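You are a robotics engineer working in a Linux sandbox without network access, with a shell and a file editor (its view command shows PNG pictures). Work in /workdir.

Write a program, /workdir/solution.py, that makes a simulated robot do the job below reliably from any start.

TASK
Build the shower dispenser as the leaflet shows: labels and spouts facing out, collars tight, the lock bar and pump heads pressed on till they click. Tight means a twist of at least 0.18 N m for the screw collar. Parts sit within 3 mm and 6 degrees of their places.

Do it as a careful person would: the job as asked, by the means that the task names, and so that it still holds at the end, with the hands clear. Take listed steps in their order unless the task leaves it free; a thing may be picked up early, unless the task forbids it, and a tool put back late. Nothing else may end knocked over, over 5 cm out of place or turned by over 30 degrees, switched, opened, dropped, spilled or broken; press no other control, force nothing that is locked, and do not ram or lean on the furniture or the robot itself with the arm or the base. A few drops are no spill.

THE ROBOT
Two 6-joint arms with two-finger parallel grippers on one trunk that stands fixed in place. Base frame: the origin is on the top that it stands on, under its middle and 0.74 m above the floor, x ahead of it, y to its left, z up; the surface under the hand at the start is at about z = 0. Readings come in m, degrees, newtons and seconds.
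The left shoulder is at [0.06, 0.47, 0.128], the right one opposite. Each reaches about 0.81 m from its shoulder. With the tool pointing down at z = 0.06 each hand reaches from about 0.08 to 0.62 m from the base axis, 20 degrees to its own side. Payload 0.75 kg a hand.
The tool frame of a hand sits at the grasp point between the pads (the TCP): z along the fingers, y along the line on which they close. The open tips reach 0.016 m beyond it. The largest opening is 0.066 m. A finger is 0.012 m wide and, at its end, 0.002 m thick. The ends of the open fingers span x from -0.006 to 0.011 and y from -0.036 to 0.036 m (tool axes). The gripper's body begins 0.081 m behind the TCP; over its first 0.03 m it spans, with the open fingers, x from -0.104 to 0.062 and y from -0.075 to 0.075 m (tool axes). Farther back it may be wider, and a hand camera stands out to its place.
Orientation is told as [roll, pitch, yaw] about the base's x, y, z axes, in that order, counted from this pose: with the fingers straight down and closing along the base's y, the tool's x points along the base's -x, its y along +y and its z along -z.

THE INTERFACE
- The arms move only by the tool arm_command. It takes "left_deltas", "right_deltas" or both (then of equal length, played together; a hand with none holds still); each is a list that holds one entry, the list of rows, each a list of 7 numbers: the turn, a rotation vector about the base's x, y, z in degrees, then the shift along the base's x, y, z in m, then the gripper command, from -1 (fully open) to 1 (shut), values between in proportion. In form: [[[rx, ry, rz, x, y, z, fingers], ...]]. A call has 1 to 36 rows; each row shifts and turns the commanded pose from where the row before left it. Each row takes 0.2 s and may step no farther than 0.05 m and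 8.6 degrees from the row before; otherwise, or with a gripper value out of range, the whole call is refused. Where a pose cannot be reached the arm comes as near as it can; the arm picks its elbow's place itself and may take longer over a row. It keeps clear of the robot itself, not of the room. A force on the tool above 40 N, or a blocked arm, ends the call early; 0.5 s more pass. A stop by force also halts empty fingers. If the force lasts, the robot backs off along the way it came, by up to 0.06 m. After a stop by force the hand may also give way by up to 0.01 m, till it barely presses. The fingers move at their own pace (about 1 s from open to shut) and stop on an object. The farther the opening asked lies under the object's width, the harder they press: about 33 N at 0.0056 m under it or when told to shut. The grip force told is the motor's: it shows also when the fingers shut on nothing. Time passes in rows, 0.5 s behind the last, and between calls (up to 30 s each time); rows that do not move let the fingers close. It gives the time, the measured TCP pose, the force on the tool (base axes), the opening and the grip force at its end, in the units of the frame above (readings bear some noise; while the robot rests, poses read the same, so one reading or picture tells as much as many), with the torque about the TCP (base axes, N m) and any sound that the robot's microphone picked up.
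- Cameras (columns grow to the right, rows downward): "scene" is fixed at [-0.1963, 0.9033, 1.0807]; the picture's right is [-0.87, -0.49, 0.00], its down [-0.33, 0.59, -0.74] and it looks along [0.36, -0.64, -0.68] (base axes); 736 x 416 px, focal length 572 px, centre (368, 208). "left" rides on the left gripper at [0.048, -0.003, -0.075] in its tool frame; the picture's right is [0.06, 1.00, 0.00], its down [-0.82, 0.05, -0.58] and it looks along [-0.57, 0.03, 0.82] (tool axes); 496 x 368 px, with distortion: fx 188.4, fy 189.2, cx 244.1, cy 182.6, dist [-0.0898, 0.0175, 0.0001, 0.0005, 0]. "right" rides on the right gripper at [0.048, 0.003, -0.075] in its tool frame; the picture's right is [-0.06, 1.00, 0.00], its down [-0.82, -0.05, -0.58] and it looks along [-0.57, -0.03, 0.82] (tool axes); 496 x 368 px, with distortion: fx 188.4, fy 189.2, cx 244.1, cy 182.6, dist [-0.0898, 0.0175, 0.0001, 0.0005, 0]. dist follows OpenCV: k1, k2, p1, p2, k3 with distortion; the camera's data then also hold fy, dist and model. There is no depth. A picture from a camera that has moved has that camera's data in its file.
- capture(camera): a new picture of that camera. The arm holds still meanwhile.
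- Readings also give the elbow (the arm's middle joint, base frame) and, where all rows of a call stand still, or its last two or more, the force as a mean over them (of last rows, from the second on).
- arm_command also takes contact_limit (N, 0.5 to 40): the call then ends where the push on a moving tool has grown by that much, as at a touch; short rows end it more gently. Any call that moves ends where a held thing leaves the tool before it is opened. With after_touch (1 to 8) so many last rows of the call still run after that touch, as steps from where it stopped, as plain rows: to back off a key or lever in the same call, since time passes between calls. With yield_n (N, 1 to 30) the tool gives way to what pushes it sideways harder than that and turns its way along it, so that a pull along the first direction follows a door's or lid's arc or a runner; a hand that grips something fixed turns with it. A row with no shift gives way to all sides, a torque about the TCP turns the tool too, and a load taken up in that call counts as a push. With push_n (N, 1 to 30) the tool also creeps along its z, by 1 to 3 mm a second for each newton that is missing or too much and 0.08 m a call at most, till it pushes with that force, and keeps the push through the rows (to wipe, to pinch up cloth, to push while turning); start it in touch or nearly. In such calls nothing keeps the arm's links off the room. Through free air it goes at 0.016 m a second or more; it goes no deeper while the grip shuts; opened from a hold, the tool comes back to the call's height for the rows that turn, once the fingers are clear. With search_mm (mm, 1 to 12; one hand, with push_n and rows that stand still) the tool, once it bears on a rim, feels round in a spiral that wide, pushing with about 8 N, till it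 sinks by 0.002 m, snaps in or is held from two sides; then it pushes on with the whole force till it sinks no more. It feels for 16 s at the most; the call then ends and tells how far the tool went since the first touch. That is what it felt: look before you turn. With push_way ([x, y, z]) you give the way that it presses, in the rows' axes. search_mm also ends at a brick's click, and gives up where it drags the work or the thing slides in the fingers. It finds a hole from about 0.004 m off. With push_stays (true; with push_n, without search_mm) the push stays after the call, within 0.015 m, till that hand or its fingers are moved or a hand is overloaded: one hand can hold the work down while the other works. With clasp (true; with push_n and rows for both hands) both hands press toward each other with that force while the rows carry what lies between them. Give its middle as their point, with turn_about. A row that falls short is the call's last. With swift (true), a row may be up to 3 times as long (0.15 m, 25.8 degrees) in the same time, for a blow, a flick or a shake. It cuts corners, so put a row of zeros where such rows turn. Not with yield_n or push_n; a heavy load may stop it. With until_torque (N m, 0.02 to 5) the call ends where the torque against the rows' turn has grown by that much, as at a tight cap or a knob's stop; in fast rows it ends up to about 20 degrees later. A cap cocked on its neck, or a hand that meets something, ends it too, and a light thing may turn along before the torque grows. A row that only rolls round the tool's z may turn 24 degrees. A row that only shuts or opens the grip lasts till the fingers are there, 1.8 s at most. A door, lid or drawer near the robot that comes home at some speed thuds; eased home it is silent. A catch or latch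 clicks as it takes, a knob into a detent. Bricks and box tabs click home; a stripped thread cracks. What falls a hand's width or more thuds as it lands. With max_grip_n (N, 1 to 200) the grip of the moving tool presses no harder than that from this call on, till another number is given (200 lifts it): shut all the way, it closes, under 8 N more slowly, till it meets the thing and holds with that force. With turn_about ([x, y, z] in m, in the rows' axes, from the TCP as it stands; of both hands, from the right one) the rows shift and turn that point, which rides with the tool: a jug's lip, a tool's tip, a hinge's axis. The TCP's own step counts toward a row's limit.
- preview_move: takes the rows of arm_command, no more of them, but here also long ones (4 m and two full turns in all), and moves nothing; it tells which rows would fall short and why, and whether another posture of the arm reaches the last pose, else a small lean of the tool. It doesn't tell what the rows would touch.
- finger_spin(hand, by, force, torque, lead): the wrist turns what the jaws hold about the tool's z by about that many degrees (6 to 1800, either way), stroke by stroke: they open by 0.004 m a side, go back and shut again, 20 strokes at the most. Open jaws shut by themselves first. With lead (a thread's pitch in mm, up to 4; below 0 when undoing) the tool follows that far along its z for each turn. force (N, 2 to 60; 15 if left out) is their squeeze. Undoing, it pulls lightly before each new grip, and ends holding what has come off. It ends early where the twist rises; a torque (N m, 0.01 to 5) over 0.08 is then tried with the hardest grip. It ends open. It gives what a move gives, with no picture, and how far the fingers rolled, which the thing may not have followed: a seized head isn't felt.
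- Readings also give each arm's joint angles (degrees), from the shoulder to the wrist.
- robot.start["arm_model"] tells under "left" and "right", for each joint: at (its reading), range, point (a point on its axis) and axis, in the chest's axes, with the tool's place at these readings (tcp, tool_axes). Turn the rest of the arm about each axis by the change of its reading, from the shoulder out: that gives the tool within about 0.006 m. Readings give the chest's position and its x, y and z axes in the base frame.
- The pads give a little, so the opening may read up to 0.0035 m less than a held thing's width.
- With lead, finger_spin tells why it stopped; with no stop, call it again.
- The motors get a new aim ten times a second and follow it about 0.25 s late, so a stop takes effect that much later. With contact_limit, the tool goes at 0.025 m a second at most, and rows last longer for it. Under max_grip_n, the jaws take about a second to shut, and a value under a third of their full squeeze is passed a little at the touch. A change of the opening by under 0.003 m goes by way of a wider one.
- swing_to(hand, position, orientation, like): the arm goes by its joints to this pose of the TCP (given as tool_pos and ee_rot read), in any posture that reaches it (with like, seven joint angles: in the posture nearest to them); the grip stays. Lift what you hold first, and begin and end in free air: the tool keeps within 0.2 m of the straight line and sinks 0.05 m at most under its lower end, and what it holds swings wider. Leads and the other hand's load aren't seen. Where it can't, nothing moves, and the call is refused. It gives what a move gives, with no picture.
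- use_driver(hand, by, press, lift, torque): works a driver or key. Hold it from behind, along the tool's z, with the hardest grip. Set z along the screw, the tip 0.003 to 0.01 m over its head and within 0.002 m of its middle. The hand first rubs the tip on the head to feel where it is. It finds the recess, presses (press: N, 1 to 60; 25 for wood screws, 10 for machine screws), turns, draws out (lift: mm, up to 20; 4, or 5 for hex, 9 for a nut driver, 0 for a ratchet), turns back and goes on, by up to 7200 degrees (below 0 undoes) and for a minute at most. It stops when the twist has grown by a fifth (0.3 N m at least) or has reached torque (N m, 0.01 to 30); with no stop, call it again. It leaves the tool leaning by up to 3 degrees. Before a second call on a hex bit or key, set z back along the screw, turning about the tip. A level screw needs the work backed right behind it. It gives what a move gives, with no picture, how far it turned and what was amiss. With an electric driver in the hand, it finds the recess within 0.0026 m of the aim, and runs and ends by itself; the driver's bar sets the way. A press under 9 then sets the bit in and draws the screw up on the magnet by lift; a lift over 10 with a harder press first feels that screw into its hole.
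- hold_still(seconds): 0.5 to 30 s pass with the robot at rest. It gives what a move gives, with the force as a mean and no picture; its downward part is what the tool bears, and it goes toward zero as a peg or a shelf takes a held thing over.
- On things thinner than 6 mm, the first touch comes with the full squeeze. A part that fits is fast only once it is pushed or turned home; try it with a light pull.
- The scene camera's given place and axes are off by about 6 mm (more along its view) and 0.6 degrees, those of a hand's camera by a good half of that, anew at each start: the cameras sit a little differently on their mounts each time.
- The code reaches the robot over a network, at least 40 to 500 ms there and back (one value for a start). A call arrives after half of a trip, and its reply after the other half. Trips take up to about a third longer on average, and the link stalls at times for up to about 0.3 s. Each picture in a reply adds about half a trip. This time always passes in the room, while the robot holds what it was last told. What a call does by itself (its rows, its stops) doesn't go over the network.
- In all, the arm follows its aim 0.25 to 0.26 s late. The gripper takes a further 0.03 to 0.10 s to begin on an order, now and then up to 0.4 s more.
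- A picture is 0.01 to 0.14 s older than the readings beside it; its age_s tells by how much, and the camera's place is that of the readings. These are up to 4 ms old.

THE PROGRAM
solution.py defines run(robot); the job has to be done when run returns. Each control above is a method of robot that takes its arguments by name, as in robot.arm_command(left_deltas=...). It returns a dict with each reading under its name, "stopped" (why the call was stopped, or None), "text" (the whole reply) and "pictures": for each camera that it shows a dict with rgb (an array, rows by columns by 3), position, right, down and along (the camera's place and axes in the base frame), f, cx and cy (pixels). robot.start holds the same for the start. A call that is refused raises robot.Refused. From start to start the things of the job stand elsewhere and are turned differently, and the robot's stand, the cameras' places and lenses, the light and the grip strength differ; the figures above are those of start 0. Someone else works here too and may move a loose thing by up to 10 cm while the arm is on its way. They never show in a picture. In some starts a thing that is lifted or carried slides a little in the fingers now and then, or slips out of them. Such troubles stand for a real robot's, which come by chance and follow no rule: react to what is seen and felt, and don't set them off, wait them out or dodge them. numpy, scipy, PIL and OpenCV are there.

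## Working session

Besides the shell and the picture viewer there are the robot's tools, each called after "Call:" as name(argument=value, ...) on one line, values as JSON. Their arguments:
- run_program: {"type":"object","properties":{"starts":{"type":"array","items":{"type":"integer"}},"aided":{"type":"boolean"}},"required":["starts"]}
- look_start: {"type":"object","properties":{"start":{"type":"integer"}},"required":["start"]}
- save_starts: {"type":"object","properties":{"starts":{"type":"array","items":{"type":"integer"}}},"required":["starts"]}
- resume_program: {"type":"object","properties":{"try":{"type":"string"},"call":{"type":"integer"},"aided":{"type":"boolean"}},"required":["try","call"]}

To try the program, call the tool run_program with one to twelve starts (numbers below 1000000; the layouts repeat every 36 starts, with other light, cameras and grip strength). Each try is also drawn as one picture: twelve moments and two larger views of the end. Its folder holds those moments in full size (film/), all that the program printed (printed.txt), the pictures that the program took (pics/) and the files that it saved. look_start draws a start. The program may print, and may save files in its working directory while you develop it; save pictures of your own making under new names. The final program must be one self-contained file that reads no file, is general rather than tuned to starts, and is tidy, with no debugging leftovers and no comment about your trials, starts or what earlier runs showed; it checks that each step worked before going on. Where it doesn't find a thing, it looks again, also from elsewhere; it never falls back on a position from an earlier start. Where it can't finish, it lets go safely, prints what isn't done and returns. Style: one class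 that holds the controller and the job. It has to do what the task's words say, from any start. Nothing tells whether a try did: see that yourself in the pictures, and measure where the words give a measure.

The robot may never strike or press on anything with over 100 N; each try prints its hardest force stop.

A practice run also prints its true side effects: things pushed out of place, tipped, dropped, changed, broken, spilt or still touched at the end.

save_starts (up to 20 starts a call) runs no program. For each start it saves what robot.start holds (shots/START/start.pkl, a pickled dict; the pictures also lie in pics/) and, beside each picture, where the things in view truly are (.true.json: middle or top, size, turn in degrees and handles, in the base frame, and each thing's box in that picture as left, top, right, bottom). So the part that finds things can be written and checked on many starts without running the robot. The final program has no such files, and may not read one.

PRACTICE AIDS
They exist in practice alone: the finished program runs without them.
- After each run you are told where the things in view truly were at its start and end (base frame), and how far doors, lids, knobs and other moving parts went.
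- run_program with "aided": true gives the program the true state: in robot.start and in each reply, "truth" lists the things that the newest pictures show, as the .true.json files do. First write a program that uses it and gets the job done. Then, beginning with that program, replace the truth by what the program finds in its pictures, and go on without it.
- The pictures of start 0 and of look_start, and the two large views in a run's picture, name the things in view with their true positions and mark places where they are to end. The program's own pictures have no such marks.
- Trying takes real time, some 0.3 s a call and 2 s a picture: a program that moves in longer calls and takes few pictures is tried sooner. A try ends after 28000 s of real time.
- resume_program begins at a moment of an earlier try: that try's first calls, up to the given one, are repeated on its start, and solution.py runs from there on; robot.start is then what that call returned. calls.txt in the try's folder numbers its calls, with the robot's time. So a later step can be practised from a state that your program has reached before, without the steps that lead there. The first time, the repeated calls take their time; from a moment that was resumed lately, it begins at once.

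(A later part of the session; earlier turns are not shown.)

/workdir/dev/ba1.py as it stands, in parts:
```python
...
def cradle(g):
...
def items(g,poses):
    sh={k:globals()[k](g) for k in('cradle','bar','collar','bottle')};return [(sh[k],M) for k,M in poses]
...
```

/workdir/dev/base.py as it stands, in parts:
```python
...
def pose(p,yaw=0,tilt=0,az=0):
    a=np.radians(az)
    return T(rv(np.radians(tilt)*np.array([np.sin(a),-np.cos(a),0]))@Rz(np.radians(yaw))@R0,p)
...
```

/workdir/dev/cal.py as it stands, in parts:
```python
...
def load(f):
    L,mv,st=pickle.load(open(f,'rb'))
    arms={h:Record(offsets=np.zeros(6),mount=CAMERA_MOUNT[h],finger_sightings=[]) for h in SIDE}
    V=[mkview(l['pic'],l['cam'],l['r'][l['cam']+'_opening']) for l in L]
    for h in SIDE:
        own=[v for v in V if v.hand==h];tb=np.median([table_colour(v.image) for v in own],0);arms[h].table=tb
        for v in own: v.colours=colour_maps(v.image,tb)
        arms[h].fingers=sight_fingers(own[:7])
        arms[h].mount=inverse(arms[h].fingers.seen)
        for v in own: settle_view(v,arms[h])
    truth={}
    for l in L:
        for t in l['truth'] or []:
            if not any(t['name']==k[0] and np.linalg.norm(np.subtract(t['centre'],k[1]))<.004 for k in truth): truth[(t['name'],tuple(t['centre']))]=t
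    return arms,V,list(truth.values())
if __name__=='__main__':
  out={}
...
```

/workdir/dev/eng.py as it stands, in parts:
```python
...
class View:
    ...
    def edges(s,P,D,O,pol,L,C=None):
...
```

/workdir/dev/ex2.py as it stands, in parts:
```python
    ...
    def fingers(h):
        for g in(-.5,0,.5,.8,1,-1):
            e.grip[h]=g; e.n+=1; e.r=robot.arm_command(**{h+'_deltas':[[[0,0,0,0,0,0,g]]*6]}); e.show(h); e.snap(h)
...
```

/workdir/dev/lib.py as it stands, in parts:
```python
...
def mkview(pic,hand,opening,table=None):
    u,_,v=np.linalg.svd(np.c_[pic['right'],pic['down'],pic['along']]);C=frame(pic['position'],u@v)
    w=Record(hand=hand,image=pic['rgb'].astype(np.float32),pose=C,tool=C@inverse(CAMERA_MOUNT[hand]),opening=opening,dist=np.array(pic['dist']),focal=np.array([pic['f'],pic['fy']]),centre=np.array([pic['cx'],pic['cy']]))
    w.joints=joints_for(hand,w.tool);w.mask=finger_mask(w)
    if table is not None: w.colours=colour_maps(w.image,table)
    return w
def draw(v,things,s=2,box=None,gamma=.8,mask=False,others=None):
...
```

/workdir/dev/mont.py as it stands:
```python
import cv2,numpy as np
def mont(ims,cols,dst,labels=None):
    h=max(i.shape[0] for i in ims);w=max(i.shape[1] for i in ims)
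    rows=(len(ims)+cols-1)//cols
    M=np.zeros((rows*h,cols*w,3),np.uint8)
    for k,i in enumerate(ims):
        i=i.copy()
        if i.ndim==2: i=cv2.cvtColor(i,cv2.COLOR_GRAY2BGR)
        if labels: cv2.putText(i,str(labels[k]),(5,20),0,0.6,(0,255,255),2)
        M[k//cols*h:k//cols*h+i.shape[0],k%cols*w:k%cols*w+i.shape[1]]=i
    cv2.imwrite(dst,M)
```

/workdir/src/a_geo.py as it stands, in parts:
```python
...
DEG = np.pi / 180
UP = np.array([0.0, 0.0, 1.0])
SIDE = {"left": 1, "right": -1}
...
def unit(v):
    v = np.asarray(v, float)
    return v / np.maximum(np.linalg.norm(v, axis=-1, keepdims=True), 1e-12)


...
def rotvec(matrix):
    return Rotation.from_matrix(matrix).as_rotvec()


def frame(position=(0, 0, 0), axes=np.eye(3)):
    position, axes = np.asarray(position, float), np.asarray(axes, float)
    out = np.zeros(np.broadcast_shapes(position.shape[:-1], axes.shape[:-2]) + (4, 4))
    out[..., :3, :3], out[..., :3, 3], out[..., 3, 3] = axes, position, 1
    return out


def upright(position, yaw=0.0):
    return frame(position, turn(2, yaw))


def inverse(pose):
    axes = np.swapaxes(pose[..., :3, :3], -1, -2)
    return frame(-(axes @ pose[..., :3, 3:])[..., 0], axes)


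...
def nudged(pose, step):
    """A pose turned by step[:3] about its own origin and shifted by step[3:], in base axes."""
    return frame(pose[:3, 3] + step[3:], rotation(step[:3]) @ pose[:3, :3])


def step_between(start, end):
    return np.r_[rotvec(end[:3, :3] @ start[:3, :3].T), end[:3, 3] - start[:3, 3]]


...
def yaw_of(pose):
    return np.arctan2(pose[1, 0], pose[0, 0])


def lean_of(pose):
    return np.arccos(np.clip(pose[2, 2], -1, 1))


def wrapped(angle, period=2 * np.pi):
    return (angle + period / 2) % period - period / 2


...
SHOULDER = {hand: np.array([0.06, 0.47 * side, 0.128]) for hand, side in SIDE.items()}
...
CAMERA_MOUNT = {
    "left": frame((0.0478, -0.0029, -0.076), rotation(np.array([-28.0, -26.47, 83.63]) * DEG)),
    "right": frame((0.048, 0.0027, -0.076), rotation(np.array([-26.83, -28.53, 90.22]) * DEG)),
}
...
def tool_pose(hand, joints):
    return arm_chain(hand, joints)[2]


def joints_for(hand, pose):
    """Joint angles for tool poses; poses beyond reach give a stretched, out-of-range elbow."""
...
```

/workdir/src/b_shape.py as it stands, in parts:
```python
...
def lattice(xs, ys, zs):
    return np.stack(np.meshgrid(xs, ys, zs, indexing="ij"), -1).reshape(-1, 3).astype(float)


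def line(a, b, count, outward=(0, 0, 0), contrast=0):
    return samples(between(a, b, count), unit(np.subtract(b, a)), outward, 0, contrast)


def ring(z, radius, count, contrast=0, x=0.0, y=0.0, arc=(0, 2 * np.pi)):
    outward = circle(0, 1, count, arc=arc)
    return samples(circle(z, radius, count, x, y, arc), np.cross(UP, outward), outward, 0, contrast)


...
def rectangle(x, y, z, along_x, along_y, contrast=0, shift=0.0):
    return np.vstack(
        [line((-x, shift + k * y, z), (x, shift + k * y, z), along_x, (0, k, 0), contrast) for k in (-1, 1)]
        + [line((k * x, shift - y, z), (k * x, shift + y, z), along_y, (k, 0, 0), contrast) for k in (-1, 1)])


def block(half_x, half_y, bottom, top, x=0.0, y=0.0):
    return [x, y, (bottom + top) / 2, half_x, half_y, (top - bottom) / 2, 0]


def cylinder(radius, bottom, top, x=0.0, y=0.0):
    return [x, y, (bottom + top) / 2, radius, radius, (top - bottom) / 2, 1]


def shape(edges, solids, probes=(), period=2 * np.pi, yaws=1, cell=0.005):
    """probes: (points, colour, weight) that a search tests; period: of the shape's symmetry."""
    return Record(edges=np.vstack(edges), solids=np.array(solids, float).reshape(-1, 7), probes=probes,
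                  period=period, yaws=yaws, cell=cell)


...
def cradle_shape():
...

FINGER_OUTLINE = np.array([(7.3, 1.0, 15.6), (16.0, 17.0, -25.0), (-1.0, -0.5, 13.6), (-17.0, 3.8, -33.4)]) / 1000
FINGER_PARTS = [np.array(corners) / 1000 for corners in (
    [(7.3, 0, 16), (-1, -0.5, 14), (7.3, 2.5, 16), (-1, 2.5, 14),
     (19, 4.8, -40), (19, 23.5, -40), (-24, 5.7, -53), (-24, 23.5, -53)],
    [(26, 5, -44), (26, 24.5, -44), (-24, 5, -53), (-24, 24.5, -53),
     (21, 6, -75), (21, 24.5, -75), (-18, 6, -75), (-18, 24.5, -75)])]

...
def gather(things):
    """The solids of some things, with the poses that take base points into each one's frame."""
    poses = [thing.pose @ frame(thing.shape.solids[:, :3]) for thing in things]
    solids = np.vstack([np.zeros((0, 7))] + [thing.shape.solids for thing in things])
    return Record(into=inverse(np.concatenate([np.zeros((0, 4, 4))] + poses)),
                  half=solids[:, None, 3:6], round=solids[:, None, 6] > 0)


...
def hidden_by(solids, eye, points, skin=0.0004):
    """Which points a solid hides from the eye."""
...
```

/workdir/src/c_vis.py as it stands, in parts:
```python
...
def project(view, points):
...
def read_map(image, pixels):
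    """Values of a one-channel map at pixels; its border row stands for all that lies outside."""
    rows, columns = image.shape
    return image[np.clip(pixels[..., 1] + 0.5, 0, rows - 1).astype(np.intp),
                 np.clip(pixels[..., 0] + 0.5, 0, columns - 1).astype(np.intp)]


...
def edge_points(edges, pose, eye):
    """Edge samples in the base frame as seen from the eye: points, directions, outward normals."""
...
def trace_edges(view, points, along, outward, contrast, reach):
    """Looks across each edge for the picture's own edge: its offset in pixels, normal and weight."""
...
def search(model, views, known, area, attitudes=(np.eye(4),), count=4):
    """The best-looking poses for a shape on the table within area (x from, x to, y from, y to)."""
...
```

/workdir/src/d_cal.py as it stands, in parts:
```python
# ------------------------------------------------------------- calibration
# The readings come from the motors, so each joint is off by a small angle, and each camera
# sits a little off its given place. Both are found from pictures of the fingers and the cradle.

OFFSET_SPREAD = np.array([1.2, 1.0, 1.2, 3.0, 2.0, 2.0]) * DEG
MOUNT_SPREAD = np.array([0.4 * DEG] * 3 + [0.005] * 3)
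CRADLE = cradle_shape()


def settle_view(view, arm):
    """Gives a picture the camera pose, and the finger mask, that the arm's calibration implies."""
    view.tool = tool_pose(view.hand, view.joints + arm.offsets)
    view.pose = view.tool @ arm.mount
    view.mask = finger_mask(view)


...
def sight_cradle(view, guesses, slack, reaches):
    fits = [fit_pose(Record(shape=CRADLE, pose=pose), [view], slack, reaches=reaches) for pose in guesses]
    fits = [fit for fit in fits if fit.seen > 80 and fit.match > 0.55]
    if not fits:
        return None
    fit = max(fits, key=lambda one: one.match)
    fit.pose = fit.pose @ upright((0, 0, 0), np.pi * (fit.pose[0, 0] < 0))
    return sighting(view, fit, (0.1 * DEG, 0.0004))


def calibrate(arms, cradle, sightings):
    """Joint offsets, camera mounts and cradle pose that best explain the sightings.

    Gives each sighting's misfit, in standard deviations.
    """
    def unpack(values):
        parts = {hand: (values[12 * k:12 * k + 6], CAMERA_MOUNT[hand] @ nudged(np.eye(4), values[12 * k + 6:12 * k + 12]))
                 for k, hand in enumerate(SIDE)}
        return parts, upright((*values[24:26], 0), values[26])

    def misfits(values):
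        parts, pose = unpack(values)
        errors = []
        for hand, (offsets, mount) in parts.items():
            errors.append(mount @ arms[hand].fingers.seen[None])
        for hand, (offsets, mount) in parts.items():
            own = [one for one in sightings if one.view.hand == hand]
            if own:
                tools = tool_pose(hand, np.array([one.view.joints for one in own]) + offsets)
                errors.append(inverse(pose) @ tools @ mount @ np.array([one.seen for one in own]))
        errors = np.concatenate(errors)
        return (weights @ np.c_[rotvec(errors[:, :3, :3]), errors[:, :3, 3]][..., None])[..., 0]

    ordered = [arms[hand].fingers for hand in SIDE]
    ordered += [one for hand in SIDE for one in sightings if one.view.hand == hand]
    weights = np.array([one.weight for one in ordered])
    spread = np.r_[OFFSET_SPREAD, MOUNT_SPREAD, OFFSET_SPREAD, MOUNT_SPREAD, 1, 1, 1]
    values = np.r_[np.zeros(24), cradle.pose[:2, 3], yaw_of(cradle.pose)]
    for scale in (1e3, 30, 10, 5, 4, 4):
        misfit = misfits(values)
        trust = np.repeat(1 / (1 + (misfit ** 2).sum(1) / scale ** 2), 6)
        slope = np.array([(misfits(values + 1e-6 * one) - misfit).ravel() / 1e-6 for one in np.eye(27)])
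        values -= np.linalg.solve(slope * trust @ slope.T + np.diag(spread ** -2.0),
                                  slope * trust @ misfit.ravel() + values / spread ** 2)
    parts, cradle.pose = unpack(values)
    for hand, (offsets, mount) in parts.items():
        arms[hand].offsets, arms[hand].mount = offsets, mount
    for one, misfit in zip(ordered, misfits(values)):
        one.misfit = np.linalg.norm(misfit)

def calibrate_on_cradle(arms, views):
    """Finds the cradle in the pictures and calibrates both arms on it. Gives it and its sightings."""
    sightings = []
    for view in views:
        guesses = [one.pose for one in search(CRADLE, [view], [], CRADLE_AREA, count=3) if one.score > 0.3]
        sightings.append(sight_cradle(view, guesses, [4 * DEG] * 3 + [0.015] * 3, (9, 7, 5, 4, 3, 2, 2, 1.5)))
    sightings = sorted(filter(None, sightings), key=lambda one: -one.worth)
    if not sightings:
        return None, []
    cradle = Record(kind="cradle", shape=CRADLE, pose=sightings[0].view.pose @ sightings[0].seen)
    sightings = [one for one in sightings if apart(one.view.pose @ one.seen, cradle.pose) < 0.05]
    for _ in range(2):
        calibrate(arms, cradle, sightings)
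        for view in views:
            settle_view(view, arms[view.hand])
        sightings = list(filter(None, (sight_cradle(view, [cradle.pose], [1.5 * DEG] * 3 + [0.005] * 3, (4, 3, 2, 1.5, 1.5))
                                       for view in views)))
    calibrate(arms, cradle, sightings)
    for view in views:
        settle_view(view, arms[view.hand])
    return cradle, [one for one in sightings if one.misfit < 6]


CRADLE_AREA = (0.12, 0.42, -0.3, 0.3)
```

```bash
cd /workdir; python3 - <<'E'
s=open('src/d_cal.py').read()
s=s.replace('''# The readings come from the motors, so each joint is off by a small angle, and each camera
# sits a little off its given place. Both are found from pictures of the fingers and the cradle.

OFFSET_SPREAD = np.array([1.2, 1.0, 1.2, 3.0, 2.0, 2.0]) * DEG
MOUNT_SPREAD = np.array([0.4 * DEG] * 3 + [0.005] * 3)
CRADLE = cradle_shape()
''','''# The readings come from the motors, so each joint is off by a small angle; the arm's foot and
# its camera sit a little off too. All this is found from pictures of the fingers and the cradle.

ERROR_SPREAD = np.r_[np.array([1.2, 1.0, 1.2, 3.0, 2.0, 2.0]) * DEG, [0.4 * DEG] * 3, [0.005] * 3,
                     0.3 * DEG, 0.3 * DEG, 0.01 * DEG, 0.003, 0.003, 0.001]
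CRADLE, CRADLE_AREA = cradle_shape(), (0.12, 0.42, -0.3, 0.3)


def set_errors(arm, errors):
    """errors: six joint offsets, then a step of the camera, then a step of the arm's foot."""
    shoulder = frame(SHOULDER[arm.hand])
    arm.offsets = errors[:6]
    arm.mount = CAMERA_MOUNT[arm.hand] @ nudged(np.eye(4), errors[6:12])
    arm.foot = nudged(shoulder, errors[12:]) @ inverse(shoulder)


def true_tool(arm, joints):
    """Where the tool truly is when the motors read these joint angles."""
    return arm.foot @ tool_pose(arm.hand, joints + arm.offsets)


def motor_joints(arm, pose):
    """What the motors read when the tool truly is at this pose."""
    return joints_for(arm.hand, inverse(arm.foot) @ pose) - arm.offsets
''').replace("tool_pose(view.hand, view.joints + arm.offsets)","true_tool(arm, view.joints)")
a=s.index('def calibrate(arms');b=s.index('def calibrate_on_cradle')
s=s[:a]+'''def calibrate(arms, cradle, sightings):
    """Sets the arms' errors and the cradle's pose so as to explain the sightings best."""
    groups = [(arm, [one for one in sightings if one.view.hand == arm.hand]) for arm in arms.values()]
    ordered = [one for arm, own in groups for one in [arm.fingers] + own]
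    weights = np.array([one.weight for one in ordered])

    def misfits(values):
        cradle.pose = upright((*values[:2], 0), values[2])
        errors = []
        for (arm, own), part in zip(groups, values[3:].reshape(2, -1)):
            set_errors(arm, part)
            errors.append(arm.mount @ arm.fingers.seen[None])
            if own:
                tools = true_tool(arm, np.array([one.view.joints for one in own]))
                errors.append(inverse(cradle.pose) @ tools @ arm.mount @ np.array([one.seen for one in own]))
        errors = np.concatenate(errors)
        return (weights @ np.c_[rotvec(errors[:, :3, :3]), errors[:, :3, 3]][..., None])[..., 0]

    spread = np.r_[10, 10, 10, ERROR_SPREAD, ERROR_SPREAD]
    values = np.r_[cradle.pose[:2, 3], yaw_of(cradle.pose), np.zeros(2 * len(ERROR_SPREAD))]
    for scale in (1e3, 30, 10, 5, 4, 4):
        misfit = misfits(values)
        trust = np.repeat(1 / (1 + (misfit ** 2).sum(1) / scale ** 2), 6)
        slope = np.array([(misfits(values + 1e-6 * one) - misfit).ravel() / 1e-6 for one in np.eye(len(values))])
        values -= np.linalg.solve(slope * trust @ slope.T + np.diag(spread ** -2.0),
                                  slope * trust @ misfit.ravel() + values / spread ** 2)
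    for one, misfit in zip(ordered, misfits(values)):
        one.misfit = np.linalg.norm(misfit)


'''+s[b:]
s=s.replace("\n\nCRADLE_AREA = (0.12, 0.42, -0.3, 0.3)\n","").replace("(0.1 * DEG, 0.0004)","(0.07 * DEG, 0.0003)")
s=s.replace("for _ in range(2):\n        calibrate","for _ in range(1):\n        calibrate")
open('src/d_cal.py','w').write(s)
s=open('src/b_shape.py').read()
s=s.replace("[(7.3, 1.0, 15.6), (16.0, 17.0, -25.0), (-1.0, -0.5, 13.6), (-17.0, 3.8, -33.4)]","[(7.5, 1.0, 17.4), (16.2, 17.0, -23.2), (-0.8, -0.5, 15.4), (-16.8, 3.8, -31.6)]")
s=s.replace('''    [(7.3, 0, 16), (-1, -0.5, 14), (7.3, 2.5, 16), (-1, 2.5, 14),
     (19, 4.8, -40), (19, 23.5, -40), (-24, 5.7, -53), (-24, 23.5, -53)],
    [(26, 5, -44), (26, 24.5, -44), (-24, 5, -53), (-24, 24.5, -53),
     (21, 6, -75), (21, 24.5, -75), (-18, 6, -75), (-18, 24.5, -75)])]''','''    [(7.5, 0, 17.4), (-0.8, -0.5, 15.4), (7.5, 1.5, 17.4), (-0.8, 1.5, 15.4),
     (19, 4.8, -38), (19, 23, -38), (-23.7, 5.7, -52), (-23.7, 23, -52)],
    [(24, 5, -42), (24, 24, -42), (-23.7, 5.7, -52), (-23.7, 24, -52),
     (21, 6, -73), (21, 24, -73), (-18, 6, -73), (-18, 24, -73)])]''')
open('src/b_shape.py','w').write(s)
s=open('dev/cal.py').read()
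s=s.replace("Record(offsets=np.zeros(6),mount=CAMERA_MOUNT[h],finger_sightings=[])","Record(hand=h,offsets=np.zeros(6),mount=CAMERA_MOUNT[h],foot=np.eye(4))")
s=s[:s.index("if __name__")]+'''
def quick(f):
    "calibrated views from the cache"
    arms,cr,truth=pickle.load(open('v/cal.pkl','rb'))[f];L=pickle.load(open(f,'rb'));L=L[0] if isinstance(L,tuple) else L
    V=[mkview(l['pic'],l['cam'],l['r'][l['cam']+'_opening'],arms[l['cam']].table) for l in L if l['cam']!='scene']
    for v in V: settle_view(v,arms[v.hand])
    return arms,V,Record(kind='cradle',shape=CRADLE,pose=cr),truth
FILES=sorted(glob.glob('runs/008_*/log.pkl'))
if __name__=='__main__':
  out={}
  for f in FILES+['runs/005_start0/log.pkl','runs/006_start35/log.pkl']:
    t0=time.time();arms,V,truth=load(f);t1=time.time()
    cr,S=calibrate_on_cradle(arms,[v for v in V if v.opening>.06])
    print(f[9:-8],cr.pose[:2,3]*1e3,round(yaw_of(cr.pose)/DEG,2),'t',round(time.time()-t0,1),[(((a.foot@frame(SHOULDER[h]))[:3,3]-SHOULDER[h])*1e3).round(1).tolist() for h,a in arms.items()],[(len(x),np.round(np.median(x),1).item(),np.round(max(x),1).item()) for x in [[o.misfit for o in S if o.view.hand==h] for h in SIDE]])
    for a in arms.values(): a.fingers=None
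    out[f]=(arms,cr.pose,truth)
  pickle.dump(out,open('v/cal.pkl','wb'))
'''
s=s.replace("L,mv,st=pickle.load(open(f,'rb'))","L=pickle.load(open(f,'rb'));L=L[0] if isinstance(L,tuple) else L;L=[l for l in L if l['cam']!='scene']")
open('dev/cal.py','w').write(s)
E
sed -i '1i import os;os.environ["OMP_NUM_THREADS"]=os.environ["OPENBLAS_NUM_THREADS"]="1"' dev/lib.py; python3 dev/cal.py
```

```text
start1 [301.63 -98.7 ] 0.15 t 10.3 [[-0.1, 0.6, -0.0], [0.1, -0.6, 0.0]] [(8, 1.0, 1.4), (9, 1.3, 2.1)]
start11 [305.06  -1.42] 0.14 t 9.0 [[0.5, -0.1, -0.5], [-0.5, 0.1, -0.2]] [(11, 1.2, 2.1), (10, 1.0, 1.9)]
start13 [300.65 -97.93] 0.3 t 9.1 [[-0.0, -2.3, -0.3], [0.0, 2.3, -0.5]] [(8, 1.2, 1.6), (10, 1.3, 2.0)]
start17 [292.82 101.18] 0.17 t 7.7 [[-0.0, -0.2, 0.0], [0.0, 0.2, 0.0]] [(9, 1.1, 1.6), (8, 0.9, 1.4)]
start22 [303.93 102.72] 0.41 t 7.8 [[0.0, -1.6, -0.5], [-0.0, 1.6, 0.0]] [(9, 1.3, 1.7), (8, 1.2, 1.8)]
start24 [303.75 100.32] 0.24 t 8.8 [[0.6, 2.7, -0.3], [-0.6, -2.7, -0.6]] [(10, 1.1, 3.0), (9, 1.3, 2.4)]
start3 [251.48  52.25] 0.14 t 8.6 [[-0.5, 2.1, -0.1], [0.5, -2.1, -0.3]] [(10, 1.2, 1.7), (9, 0.8, 1.6)]
start31 [249.8    0.39] 0.02 t 10.4 [[-0.0, 2.0, -0.2], [0.0, -2.0, -0.5]] [(10, 1.0, 1.9), (9, 1.0, 3.0)]
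start33 [299.59   1.21] 0.17 t 9.9 [[-0.1, -1.2, -0.0], [0.1, 1.2, -0.1]] [(7, 1.1, 2.0), (9, 1.2, 4.4)]
start4 [ 250.67 -148.99] 0.11 t 12.4 [[-0.3, 1.8, 0.1], [0.3, -1.8, -0.2]] [(8, 1.2, 2.4), (9, 1.2, 1.5)]
start6 [300.57  99.31] -0.53 t 11.1 [[-0.7, 1.2, -0.7], [0.7, -1.2, -0.2]] [(10, 1.3, 1.6), (8, 1.0, 1.4)]
start8 [250.1  -50.97] 0.27 t 12.2 [[1.0, 2.6, -0.4], [-1.0, -2.6, -0.0]] [(9, 1.3, 2.0), (9, 0.8, 1.2)]
start0 [249.62 149.4 ] -0.02 t 13.9 [[0.0, 2.5, -1.0], [-0.0, -2.5, -0.2]] [(25, 0.9, 1.4), (9, 1.1, 1.9)]
start35 [306.63   2.06] 0.26 t 15.0 [[-0.3, 0.4, -0.3], [0.3, -0.4, -1.5]] [(15, 1.0, 2.0), (19, 1.4, 3.5)]
```

```bash
cd /workdir; cat > dev/v1.py <<'E'
from cal import *
arms,V,cr,truth=quick('runs/006_start35/log.pkl')
def rect(v,p,half,size=330,up=UP):
    "virtual upright camera aimed at p"
    z=unit(np.array(p)-v.pose[:3,3]);x=unit(np.cross(z,up));y=np.cross(z,x);g=np.linspace(-half,half,size)
    P=np.array(p)+g[None,:,None]*x+g[:,None,None]*y
    im=cv2.remap(v.image,project(v,P).astype(np.float32),None,cv2.INTER_CUBIC)
    return (255*(np.clip(im[...,::-1],0,255)/255)**.75).astype(np.uint8)
if __name__=='__main__':
  def best(p,n,r=.02):
    c=[(np.linalg.norm(v.pose[:3,3]-p),i) for i,v in enumerate(V) if not read_map(v.mask,project(v,np.array(p)+lattice([-r,r],[-r,r],[0]))).any()]
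    return [i for d,i in sorted(c)[:n]]
  ims=[];lab=[]
  for p,half,n,r in(((.395,-.29,.16),.035,3,.008),((.395,-.35,.16),.035,1,.008),((.395,-.23,.08),.08,2,.008),((.468,-.052,.01),.04,3,.015),((.425,.114,.12),.05,2,.02),((.14,.16,.11),.06,1,.02)):
    for i in best(p,n,r): ims.append(rect(V[i],p,half));lab.append(i)
  mont(ims,4,'v/a.png',lab)
E
python3 dev/v1.py
```

```text
(no output)
```

View /workdir/v/a.png

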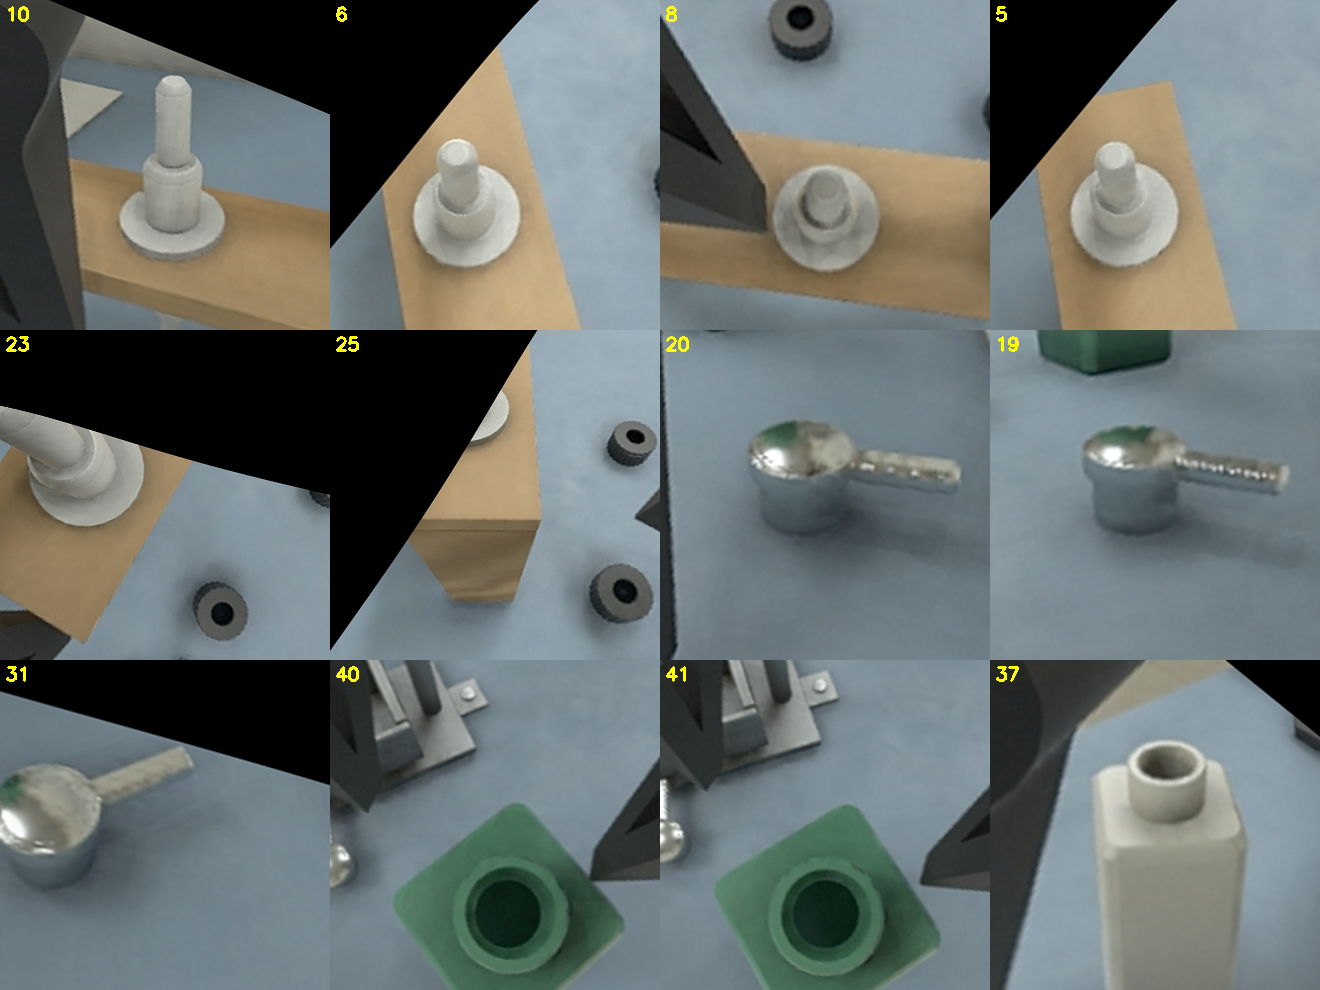

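```bash
cd /workdir; cat > dev/dim.py <<'E'
from cal import *
def fitdims(make,G,cases,slack,reaches=(4,3,2,2,1.5),sig=.003,masked=True):
    "cases: list of (pose, views, others); make(G)->{tag:edges},solids"
    keys=list(G);G0=dict(G);poses=[c[0].copy() for c in cases]
    def sh(g):
        e,s=make(Record(**{k:v/1e3 for k,v in g.items()}));return shape(list(e.values()),s),np.concatenate([[k]*len(v) for k,v in e.items()])
    for reach in reaches:
        S,tags=sh(G);alt=[sh({**G,k:G[k]+.01})[0] for k in keys];H=np.eye(len(keys))/(sig*1e3)**2;b=-H@np.array([G[k]-G0[k] for k in keys]);st={};back=[]
        for n,(p0,views,others) in enumerate(cases):
            pose=poses[n];K=np.diag(1/np.array(slack)**2);Hh=np.zeros((6+len(keys),)*2);Hh[:6,:6]=K;bb=np.r_[K@step_between(pose,p0),np.zeros(len(keys))]
            B=gather([Record(shape=S,pose=pose)]+others)
            for v in views:
                eye=v.pose[:3,3];P,D,O=edge_points(S.edges,pose,eye);ok=(read_map(v.mask,project(v,P))==0)
                if ok.sum()<4: continue
                ok&=~hidden_by(B,eye,P)
                if ok.sum()<4: continue
                P=P[ok];off,nr,w=trace_edges(v,P,D[ok],O[ok],S.edges[ok,10],reach);U=project(v,P)
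                g=((project(v,P+1e-5*np.eye(3)[:,None])-U)*nr).sum(-1).T/1e-5
                J=np.c_[np.cross(P-pose[:3,3],g),g,np.array([((edge_points(a.edges,pose,eye)[0][ok]-P)*g).sum(1)/.01 for a in alt]).T]
                t=w/(1+(off/(.3*reach))**2);Hh+=J.T@(J*t[:,None]);bb+=J.T@(t*off)
                for k in set(tags[ok]): st.setdefault(str(k),[]).append(np.c_[off,w][tags[ok]==k])
            I=np.linalg.inv(Hh[:6,:6]);H=H+Hh[6:,6:]-Hh[6:,:6]@I@Hh[:6,6:];b=b+bb[6:]-Hh[6:,:6]@I@bb[:6];back.append((I,bb[:6],Hh[:6,6:]))
        x=np.linalg.solve(H,b)
        for k,d in zip(keys,x): G[k]+=d
        for n,(I,b6,C) in enumerate(back): poses[n]=nudged(poses[n],I@(b6-C@x))
    print(' '.join(f'{k}={G[k]:.2f}({s:.2f})' for k,s in zip(keys,np.sqrt(np.diag(np.linalg.inv(H))))))
    print(' '.join(f'{k}:{len(x)}/{((x[:,1]>.3)&(abs(x[:,0])<.8)).mean():.2f}' for k,x in sorted((k,np.concatenate(x)) for k,x in st.items())))
    return sh(G)[0],poses
def near(V,p,d): return [v for v in V if np.linalg.norm(v.pose[:3,3]-p)<d]
def crop(v,things,p,r=45,s=4):
    u=np.clip(project(v,np.array(p,float)),r,(496-r,368-r)).astype(int);return draw(v,things,s,(u[0]-r,u[1]-r,u[0]+r,u[1]+r))
def inview(v,p): return not read_map(v.mask,project(v,np.array(p,float)))
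SETS={f:quick(f) for f in FILES[::2]+['runs/006_start35/log.pkl']}
SETS['runs/006_start35/log.pkl'][1][13:]=SETS['runs/006_start35/log.pkl'][1][13:20]+SETS['runs/006_start35/log.pkl'][1][32:]
def cases(name,z=0,dyaw=0,d=.33,pick=lambda T:T):
    o=[]
    for f,(arms,V,cr,truth) in SETS.items():
        for t in pick([t for t in truth if name in t['name']]):
            p=np.r_[t['centre'][:2],z];o.append((upright(p,(t['yaw']+dyaw)*DEG),near(V,p,d),[cr]))
    return o
def show(S,poses,C,z,n=4,r=45,s=4):
    c=sorted([(np.linalg.norm(v.pose[:3,3]-p[:3,3]-z*UP),k,j) for k,(p,cs) in enumerate(zip(poses,C)) for j,v in enumerate(cs[1]) if inview(v,p[:3,3]+z*UP)])
    return [crop(C[k][1][j],[Record(shape=S,pose=poses[k])],poses[k][:3,3]+z*UP,r,s) for _,k,j in [c[i] for i in (0,2,5,12,30)[:n]]]
E
cat > dev/t.py <<'E'
from dim import *
FLAT=[.001,.001,.1,.008,.008,.0003];ims=[]
def pump(g):
    return dict(fl=ring(g.ft,g.fr,20,0),boss=rod((0,0,.004),(0,0,g.bt-.002),g.br,5),stem=rod((0,0,g.bt+.002),(0,0,.033),g.sr,7),top=ring(g.top,g.tr,10),bt=ring(g.bt,g.btr,10),fb=ring(0,g.fr,20),
      tube=rod((0,0,-.04),(0,0,-.12),g.tu,8)),[cylinder(g.fr,0,g.ft),cylinder(g.br,0,g.bt),cylinder(g.sr,0,g.top-.001),block(.02,.05,-.008,0)]
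C=cases('dip',.139,0,.2);S,P=fitdims(pump,dict(ft=2,fr=13,bt=17,br=6.5,sr=4,top=37,tr=2.7,btr=5.7,tu=2),C,[.03,.03,.001,.008,.008,.003],(8,6,4,3,2,2));ims+=show(S,P,C,.015)
print(np.mean([p[2,3] for p in P])*1e3,np.array([lean_of(p)/DEG for p in P]))
def bottle(g):
    return dict(ni=ring(.141,g.ni,16,-1),no=ring(.141,g.no,16),ns=rod((0,0,.128),(0,0,.139),g.nr,3),nb=ring(g.nb,g.nr,14),foot=rectangle(g.w,g.w,g.fz,6,6),sh=rectangle(g.w,g.w,g.sz,6,6),
       cor=np.vstack([rod((a*(g.w-g.c),b*(g.w-g.c),.01),(a*(g.w-g.c),b*(g.w-g.c),.115),g.c,8) for a in(-1,1) for b in(-1,1)])),[block(g.w,g.w-g.c,0,g.sz),block(g.w-g.c,g.w,0,g.sz),cylinder(g.nr,0,.141)]
C=cases('bottle',0,0,.42);S,P=fitdims(bottle,dict(ni=10,no=13,nr=13,nb=125,w=25,c=4,sz=122,fz=1),C,FLAT,(8,6,4,3,2,2));ims+=show(S,P,C,.1,4,60,3)
print(np.array([wrapped(yaw_of(p)-yaw_of(c[0]))/DEG for p,c in zip(P,C)]))
def collar(g):
    return dict(hole=ring(g.hz,g.hr,12,-1),top=ring(g.tz,g.r,20,-1),side=rod((0,0,.003),(0,0,.016),g.sr,3,-1),foot=ring(g.fz,g.r,20,-1)),[cylinder(g.r,0,g.tz)]
C=cases('collar',0,0,.33);S,P=fitdims(collar,dict(hz=18.5,hr=7,tz=18.5,r=17,sr=17,fz=0),C,FLAT,(6,4,3,2,2));ims+=show(S,P,C,.01,4,30,6)
def head(g):
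    return dict(rim=ring(g.z,g.r,20,1,arc=(-2.7,2.7)),side=rod((0,0,.002),(0,0,.013),g.sr,3),sp=rod((-.015,0,g.z0),(-.037,0,g.z1),g.sp,6,1),end=line((-g.L,-.003,g.z1),(-g.L,.003,g.z1),2,(-1,0,0),1),foot=ring(0,g.sr,14,-1)),[cylinder(g.sr,0,.017),cylinder(g.r,.015,g.z)]
C=cases('head',0,-90,.33)
C=[(c[0]@frame((.0125,0,0)),c[1],c[2]) for c in C];S,P=fitdims(head,dict(z=18,r=13,sr=11,z0=17,z1=16,sp=3.5,L=38),C,FLAT,(6,4,3,2,2));ims+=show(S,P,C,.01,4,30,6)
mont(ims,4,'v/a.png')
E
python3 dev/t.py
```

```text
ft=0.01(0.18) fr=13.24(0.03) bt=18.51(0.24) br=6.88(0.05) sr=3.83(0.04) top=37.24(0.22) tr=2.70(0.05) btr=5.67(0.07) tu=3.39(0.37)
boss:250/0.71 bt:189/0.68 fb:429/0.90 fl:429/0.90 stem:342/0.82 top:238/0.69 tube:138/0.12
139.2084511709454 [0.07 0.11 2.81 0.42 0.23 0.39 1.28 1.49 0.96 0.1  0.44 1.62 0.33 0.28 0.43 0.1  0.4  3.59]
ni=10.20(0.03) no=10.21(0.03) nr=13.14(0.05) nb=124.33(0.11) w=24.66(0.03) c=5.14(0.13) sz=121.68(0.08) fz=2.70(0.14)
cor:2251/0.92 foot:1555/0.85 nb:717/0.77 ni:1321/0.91 no:1321/0.91 ns:518/0.72 sh:1984/0.57
[ 0.34  0.49  0.21  0.22  0.7   1.29  1.04  0.71  0.93  0.55  0.18 -0.32  0.6  -0.04  0.32 -0.4  -0.65 -0.88]
hz=18.79(0.28) hr=7.32(0.06) tz=17.20(0.28) r=17.32(0.05) sr=17.23(0.08) fz=2.72(0.41)
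foot:467/0.97 hole:567/0.98 side:279/0.98 top:916/0.81
z=17.02(0.62) r=12.07(0.19) sr=11.00(0.21) z0=16.57(1.08) z1=14.96(0.80) sp=3.81(0.12) L=37.13(0.27)
end:62/0.76 foot:244/0.22 rim:698/0.16 side:46/0.17 sp:404/0.30
```

View /workdir/v/a.png

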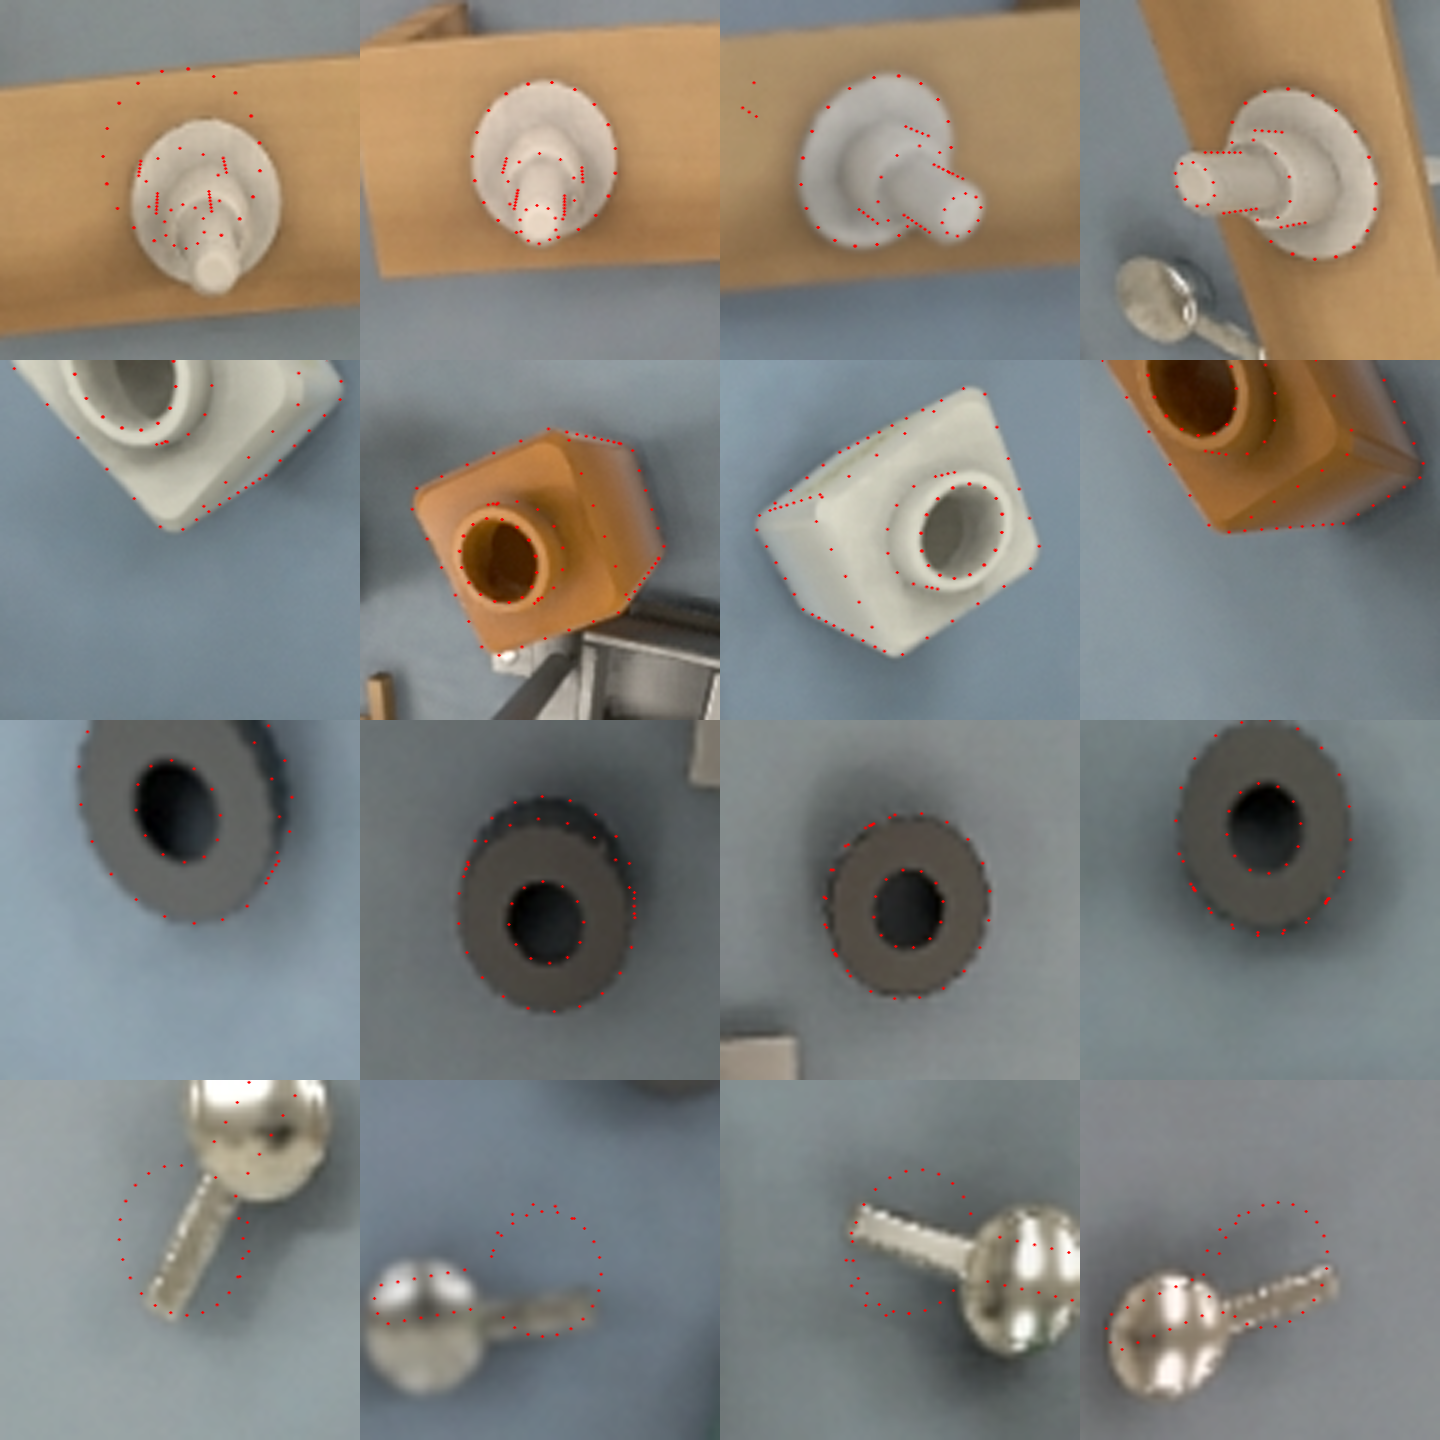

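```bash
cd /workdir; python3 - <<'E'
s=open('dev/dim.py').read()
s=s.replace("p=np.r_[t['centre'][:2],z];","p=np.r_[t['centre'][:2]+wrapped(cr.pose[:2,3],.05),z];")
open('dev/dim.py','w').write(s)
E
cat > dev/t.py <<'E'
from dim import *
FLAT=[.001,.001,.1,.008,.008,.0003];ims=[]
def head(g):
    return dict(rim=ring(g.z,g.r,20,1,arc=(-2.7,2.7)),side=rod((0,0,.002),(0,0,.013),g.sr,3),sp=rod((-.015,0,g.z0),(-.037,0,g.z1),g.sp,6,1),end=line((-g.L,-.003,g.z1),(-g.L,.003,g.z1),2,(-1,0,0),1),foot=ring(0,g.sr,14,-1)),[cylinder(g.sr,0,.017),cylinder(g.r,.015,g.z)]
C=cases('head',0,90,.33)
C=[(c[0]@frame((.0125,0,0)),c[1],c[2]) for c in C];S,P=fitdims(head,dict(z=18,r=13,sr=11,z0=17,z1=16,sp=3.5,L=38),C,FLAT,(6,4,3,2,2));ims+=show(S,P,C,.01,4,30,6)
print(np.array([wrapped(yaw_of(p)-yaw_of(c[0]))/DEG for p,c in zip(P,C)]))
def rack(g):
    return dict(top=rectangle(g.w,g.L,g.z,5,16),leg=np.vstack([line((a*g.w,b*g.L,.01),(a*g.w,b*g.L,.125),8) for a in(-1,1) for b in(-1,1)]),
       legi=np.vstack([line((a*g.w,b*g.Li,.01),(a*g.w,b*g.Li,.125),8) for a in(-1,1) for b in(-1,1)])),[block(g.w,g.L,g.z-.008,g.z)]+[block(g.w,(g.L-g.Li)/2,0,g.z,y=k*(g.L+g.Li)/2) for k in(-1,1)]
C=cases('dip',0,90,.45,lambda T:sorted(T,key=lambda t:t['centre'][1])[1:2]);S,P=fitdims(rack,dict(w=20,L=98,Li=88,z=139),C,FLAT,(10,8,6,4,3,2,2),.01);ims+=show(S,P,C,.1,4,120,1.5)
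def leaf(g):
    return dict(foot=line((-g.f,-g.w,g.fz),(-g.f,g.w,g.fz),30,(-1,0,0)),side=np.vstack([line((-g.f,k*g.w,g.fz),(g.t,k*g.w,.265),20,(0,k,0)) for k in(-1,1)]),top=line((g.t,-g.w,g.z),(g.t,g.w,g.z),20,(0,0,1))),[]
C=cases('leaflet',0,90,.7);S,P=fitdims(leaf,dict(f=96,w=210,t=10,z=265,fz=1),C,[.001,.001,.02,.003,.003,.0003],(20,16,10,8,6,4,3,2,2),.03);ims+=show(S,P,C,.1,4,180,1)
def rest(g):
    return dict(sp=rectangle(g.w,g.L-.012,g.z,0,16),e=np.vstack([rectangle(g.c,g.t,g.z,6,2,0,k*g.L) for k in(-1,1)])),[]
R=shape(list(rest(Record(w=.005,L=.085,z=.014,c=.032,t=.005))[0].values()),[],[(np.r_[lattice([0],np.linspace(-.07,.07,5),[.014]),lattice([-.025,.025],[-.085,.085],[.014])],'wood',1),(lattice([-.02,.02],[-.05,0,.05,-.11,.11],[.014]),'not wood',1)],np.pi,24)
C=[]
for f,(arms,V,cr,truth) in SETS.items():
    b=search(R,V[:13],[cr],(0.05,.55,-.1,.7))[:1]
    if b: print(b[0].score,(b[0].pose-cr.pose)[:2,3],yaw_of(b[0].pose));C.append((b[0].pose,V[:13],[cr]))
S,P=fitdims(rest,dict(w=5,L=85,z=14,c=32,t=5),C,FLAT,(6,4,3,2,2),.01);ims+=show(S,P,C,.01,4,90,2)
mont(ims,4,'v/a.png')
E
python3 dev/t.py
```

```text
z=18.52(0.32) r=12.63(0.06) sr=10.56(0.15) z0=18.31(0.62) z1=18.03(0.56) sp=3.43(0.07) L=37.35(0.23)
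end:68/0.91 foot:189/0.70 rim:673/0.88 side:7/0.86 sp:415/0.85
[ 0.55  1.8   0.42  0.48  0.39 -0.78 -0.79 -0.76 -0.26 -0.53 -0.07  0.91 -0.32 -0.01  0.1   0.   -0.68 -1.15]
w=19.99(0.03) L=94.79(0.06) Li=85.50(0.09) z=136.04(0.15)
leg:913/0.82 legi:755/0.75 top:1371/0.83
f=96.36(1.23) w=210.27(0.07) t=52.73(1.31) z=260.08(0.21) fz=5.50(0.20)
foot:2169/0.89 side:1356/0.97 top:281/0.50
0.5376881913421355 [-0.06  0.3 ] 0.0
0.5776126286675682 [-0.06  0.3 ] 0.0
0.5757456412105941 [-0.06  0.34] 0.0
0.5287223015048975 [-0.06  0.34] 0.0
0.5794226789602107 [-0.06  0.3 ] 0.0
0.5255184497688752 [-0.06  0.34] 0.0
0.43860856301774315 [-0.06  0.29] 0.0
w=5.49(0.06) L=86.29(0.14) z=10.40(0.23) c=35.06(0.14) t=4.07(0.09)
e:1418/0.40 sp:1485/0.66
```

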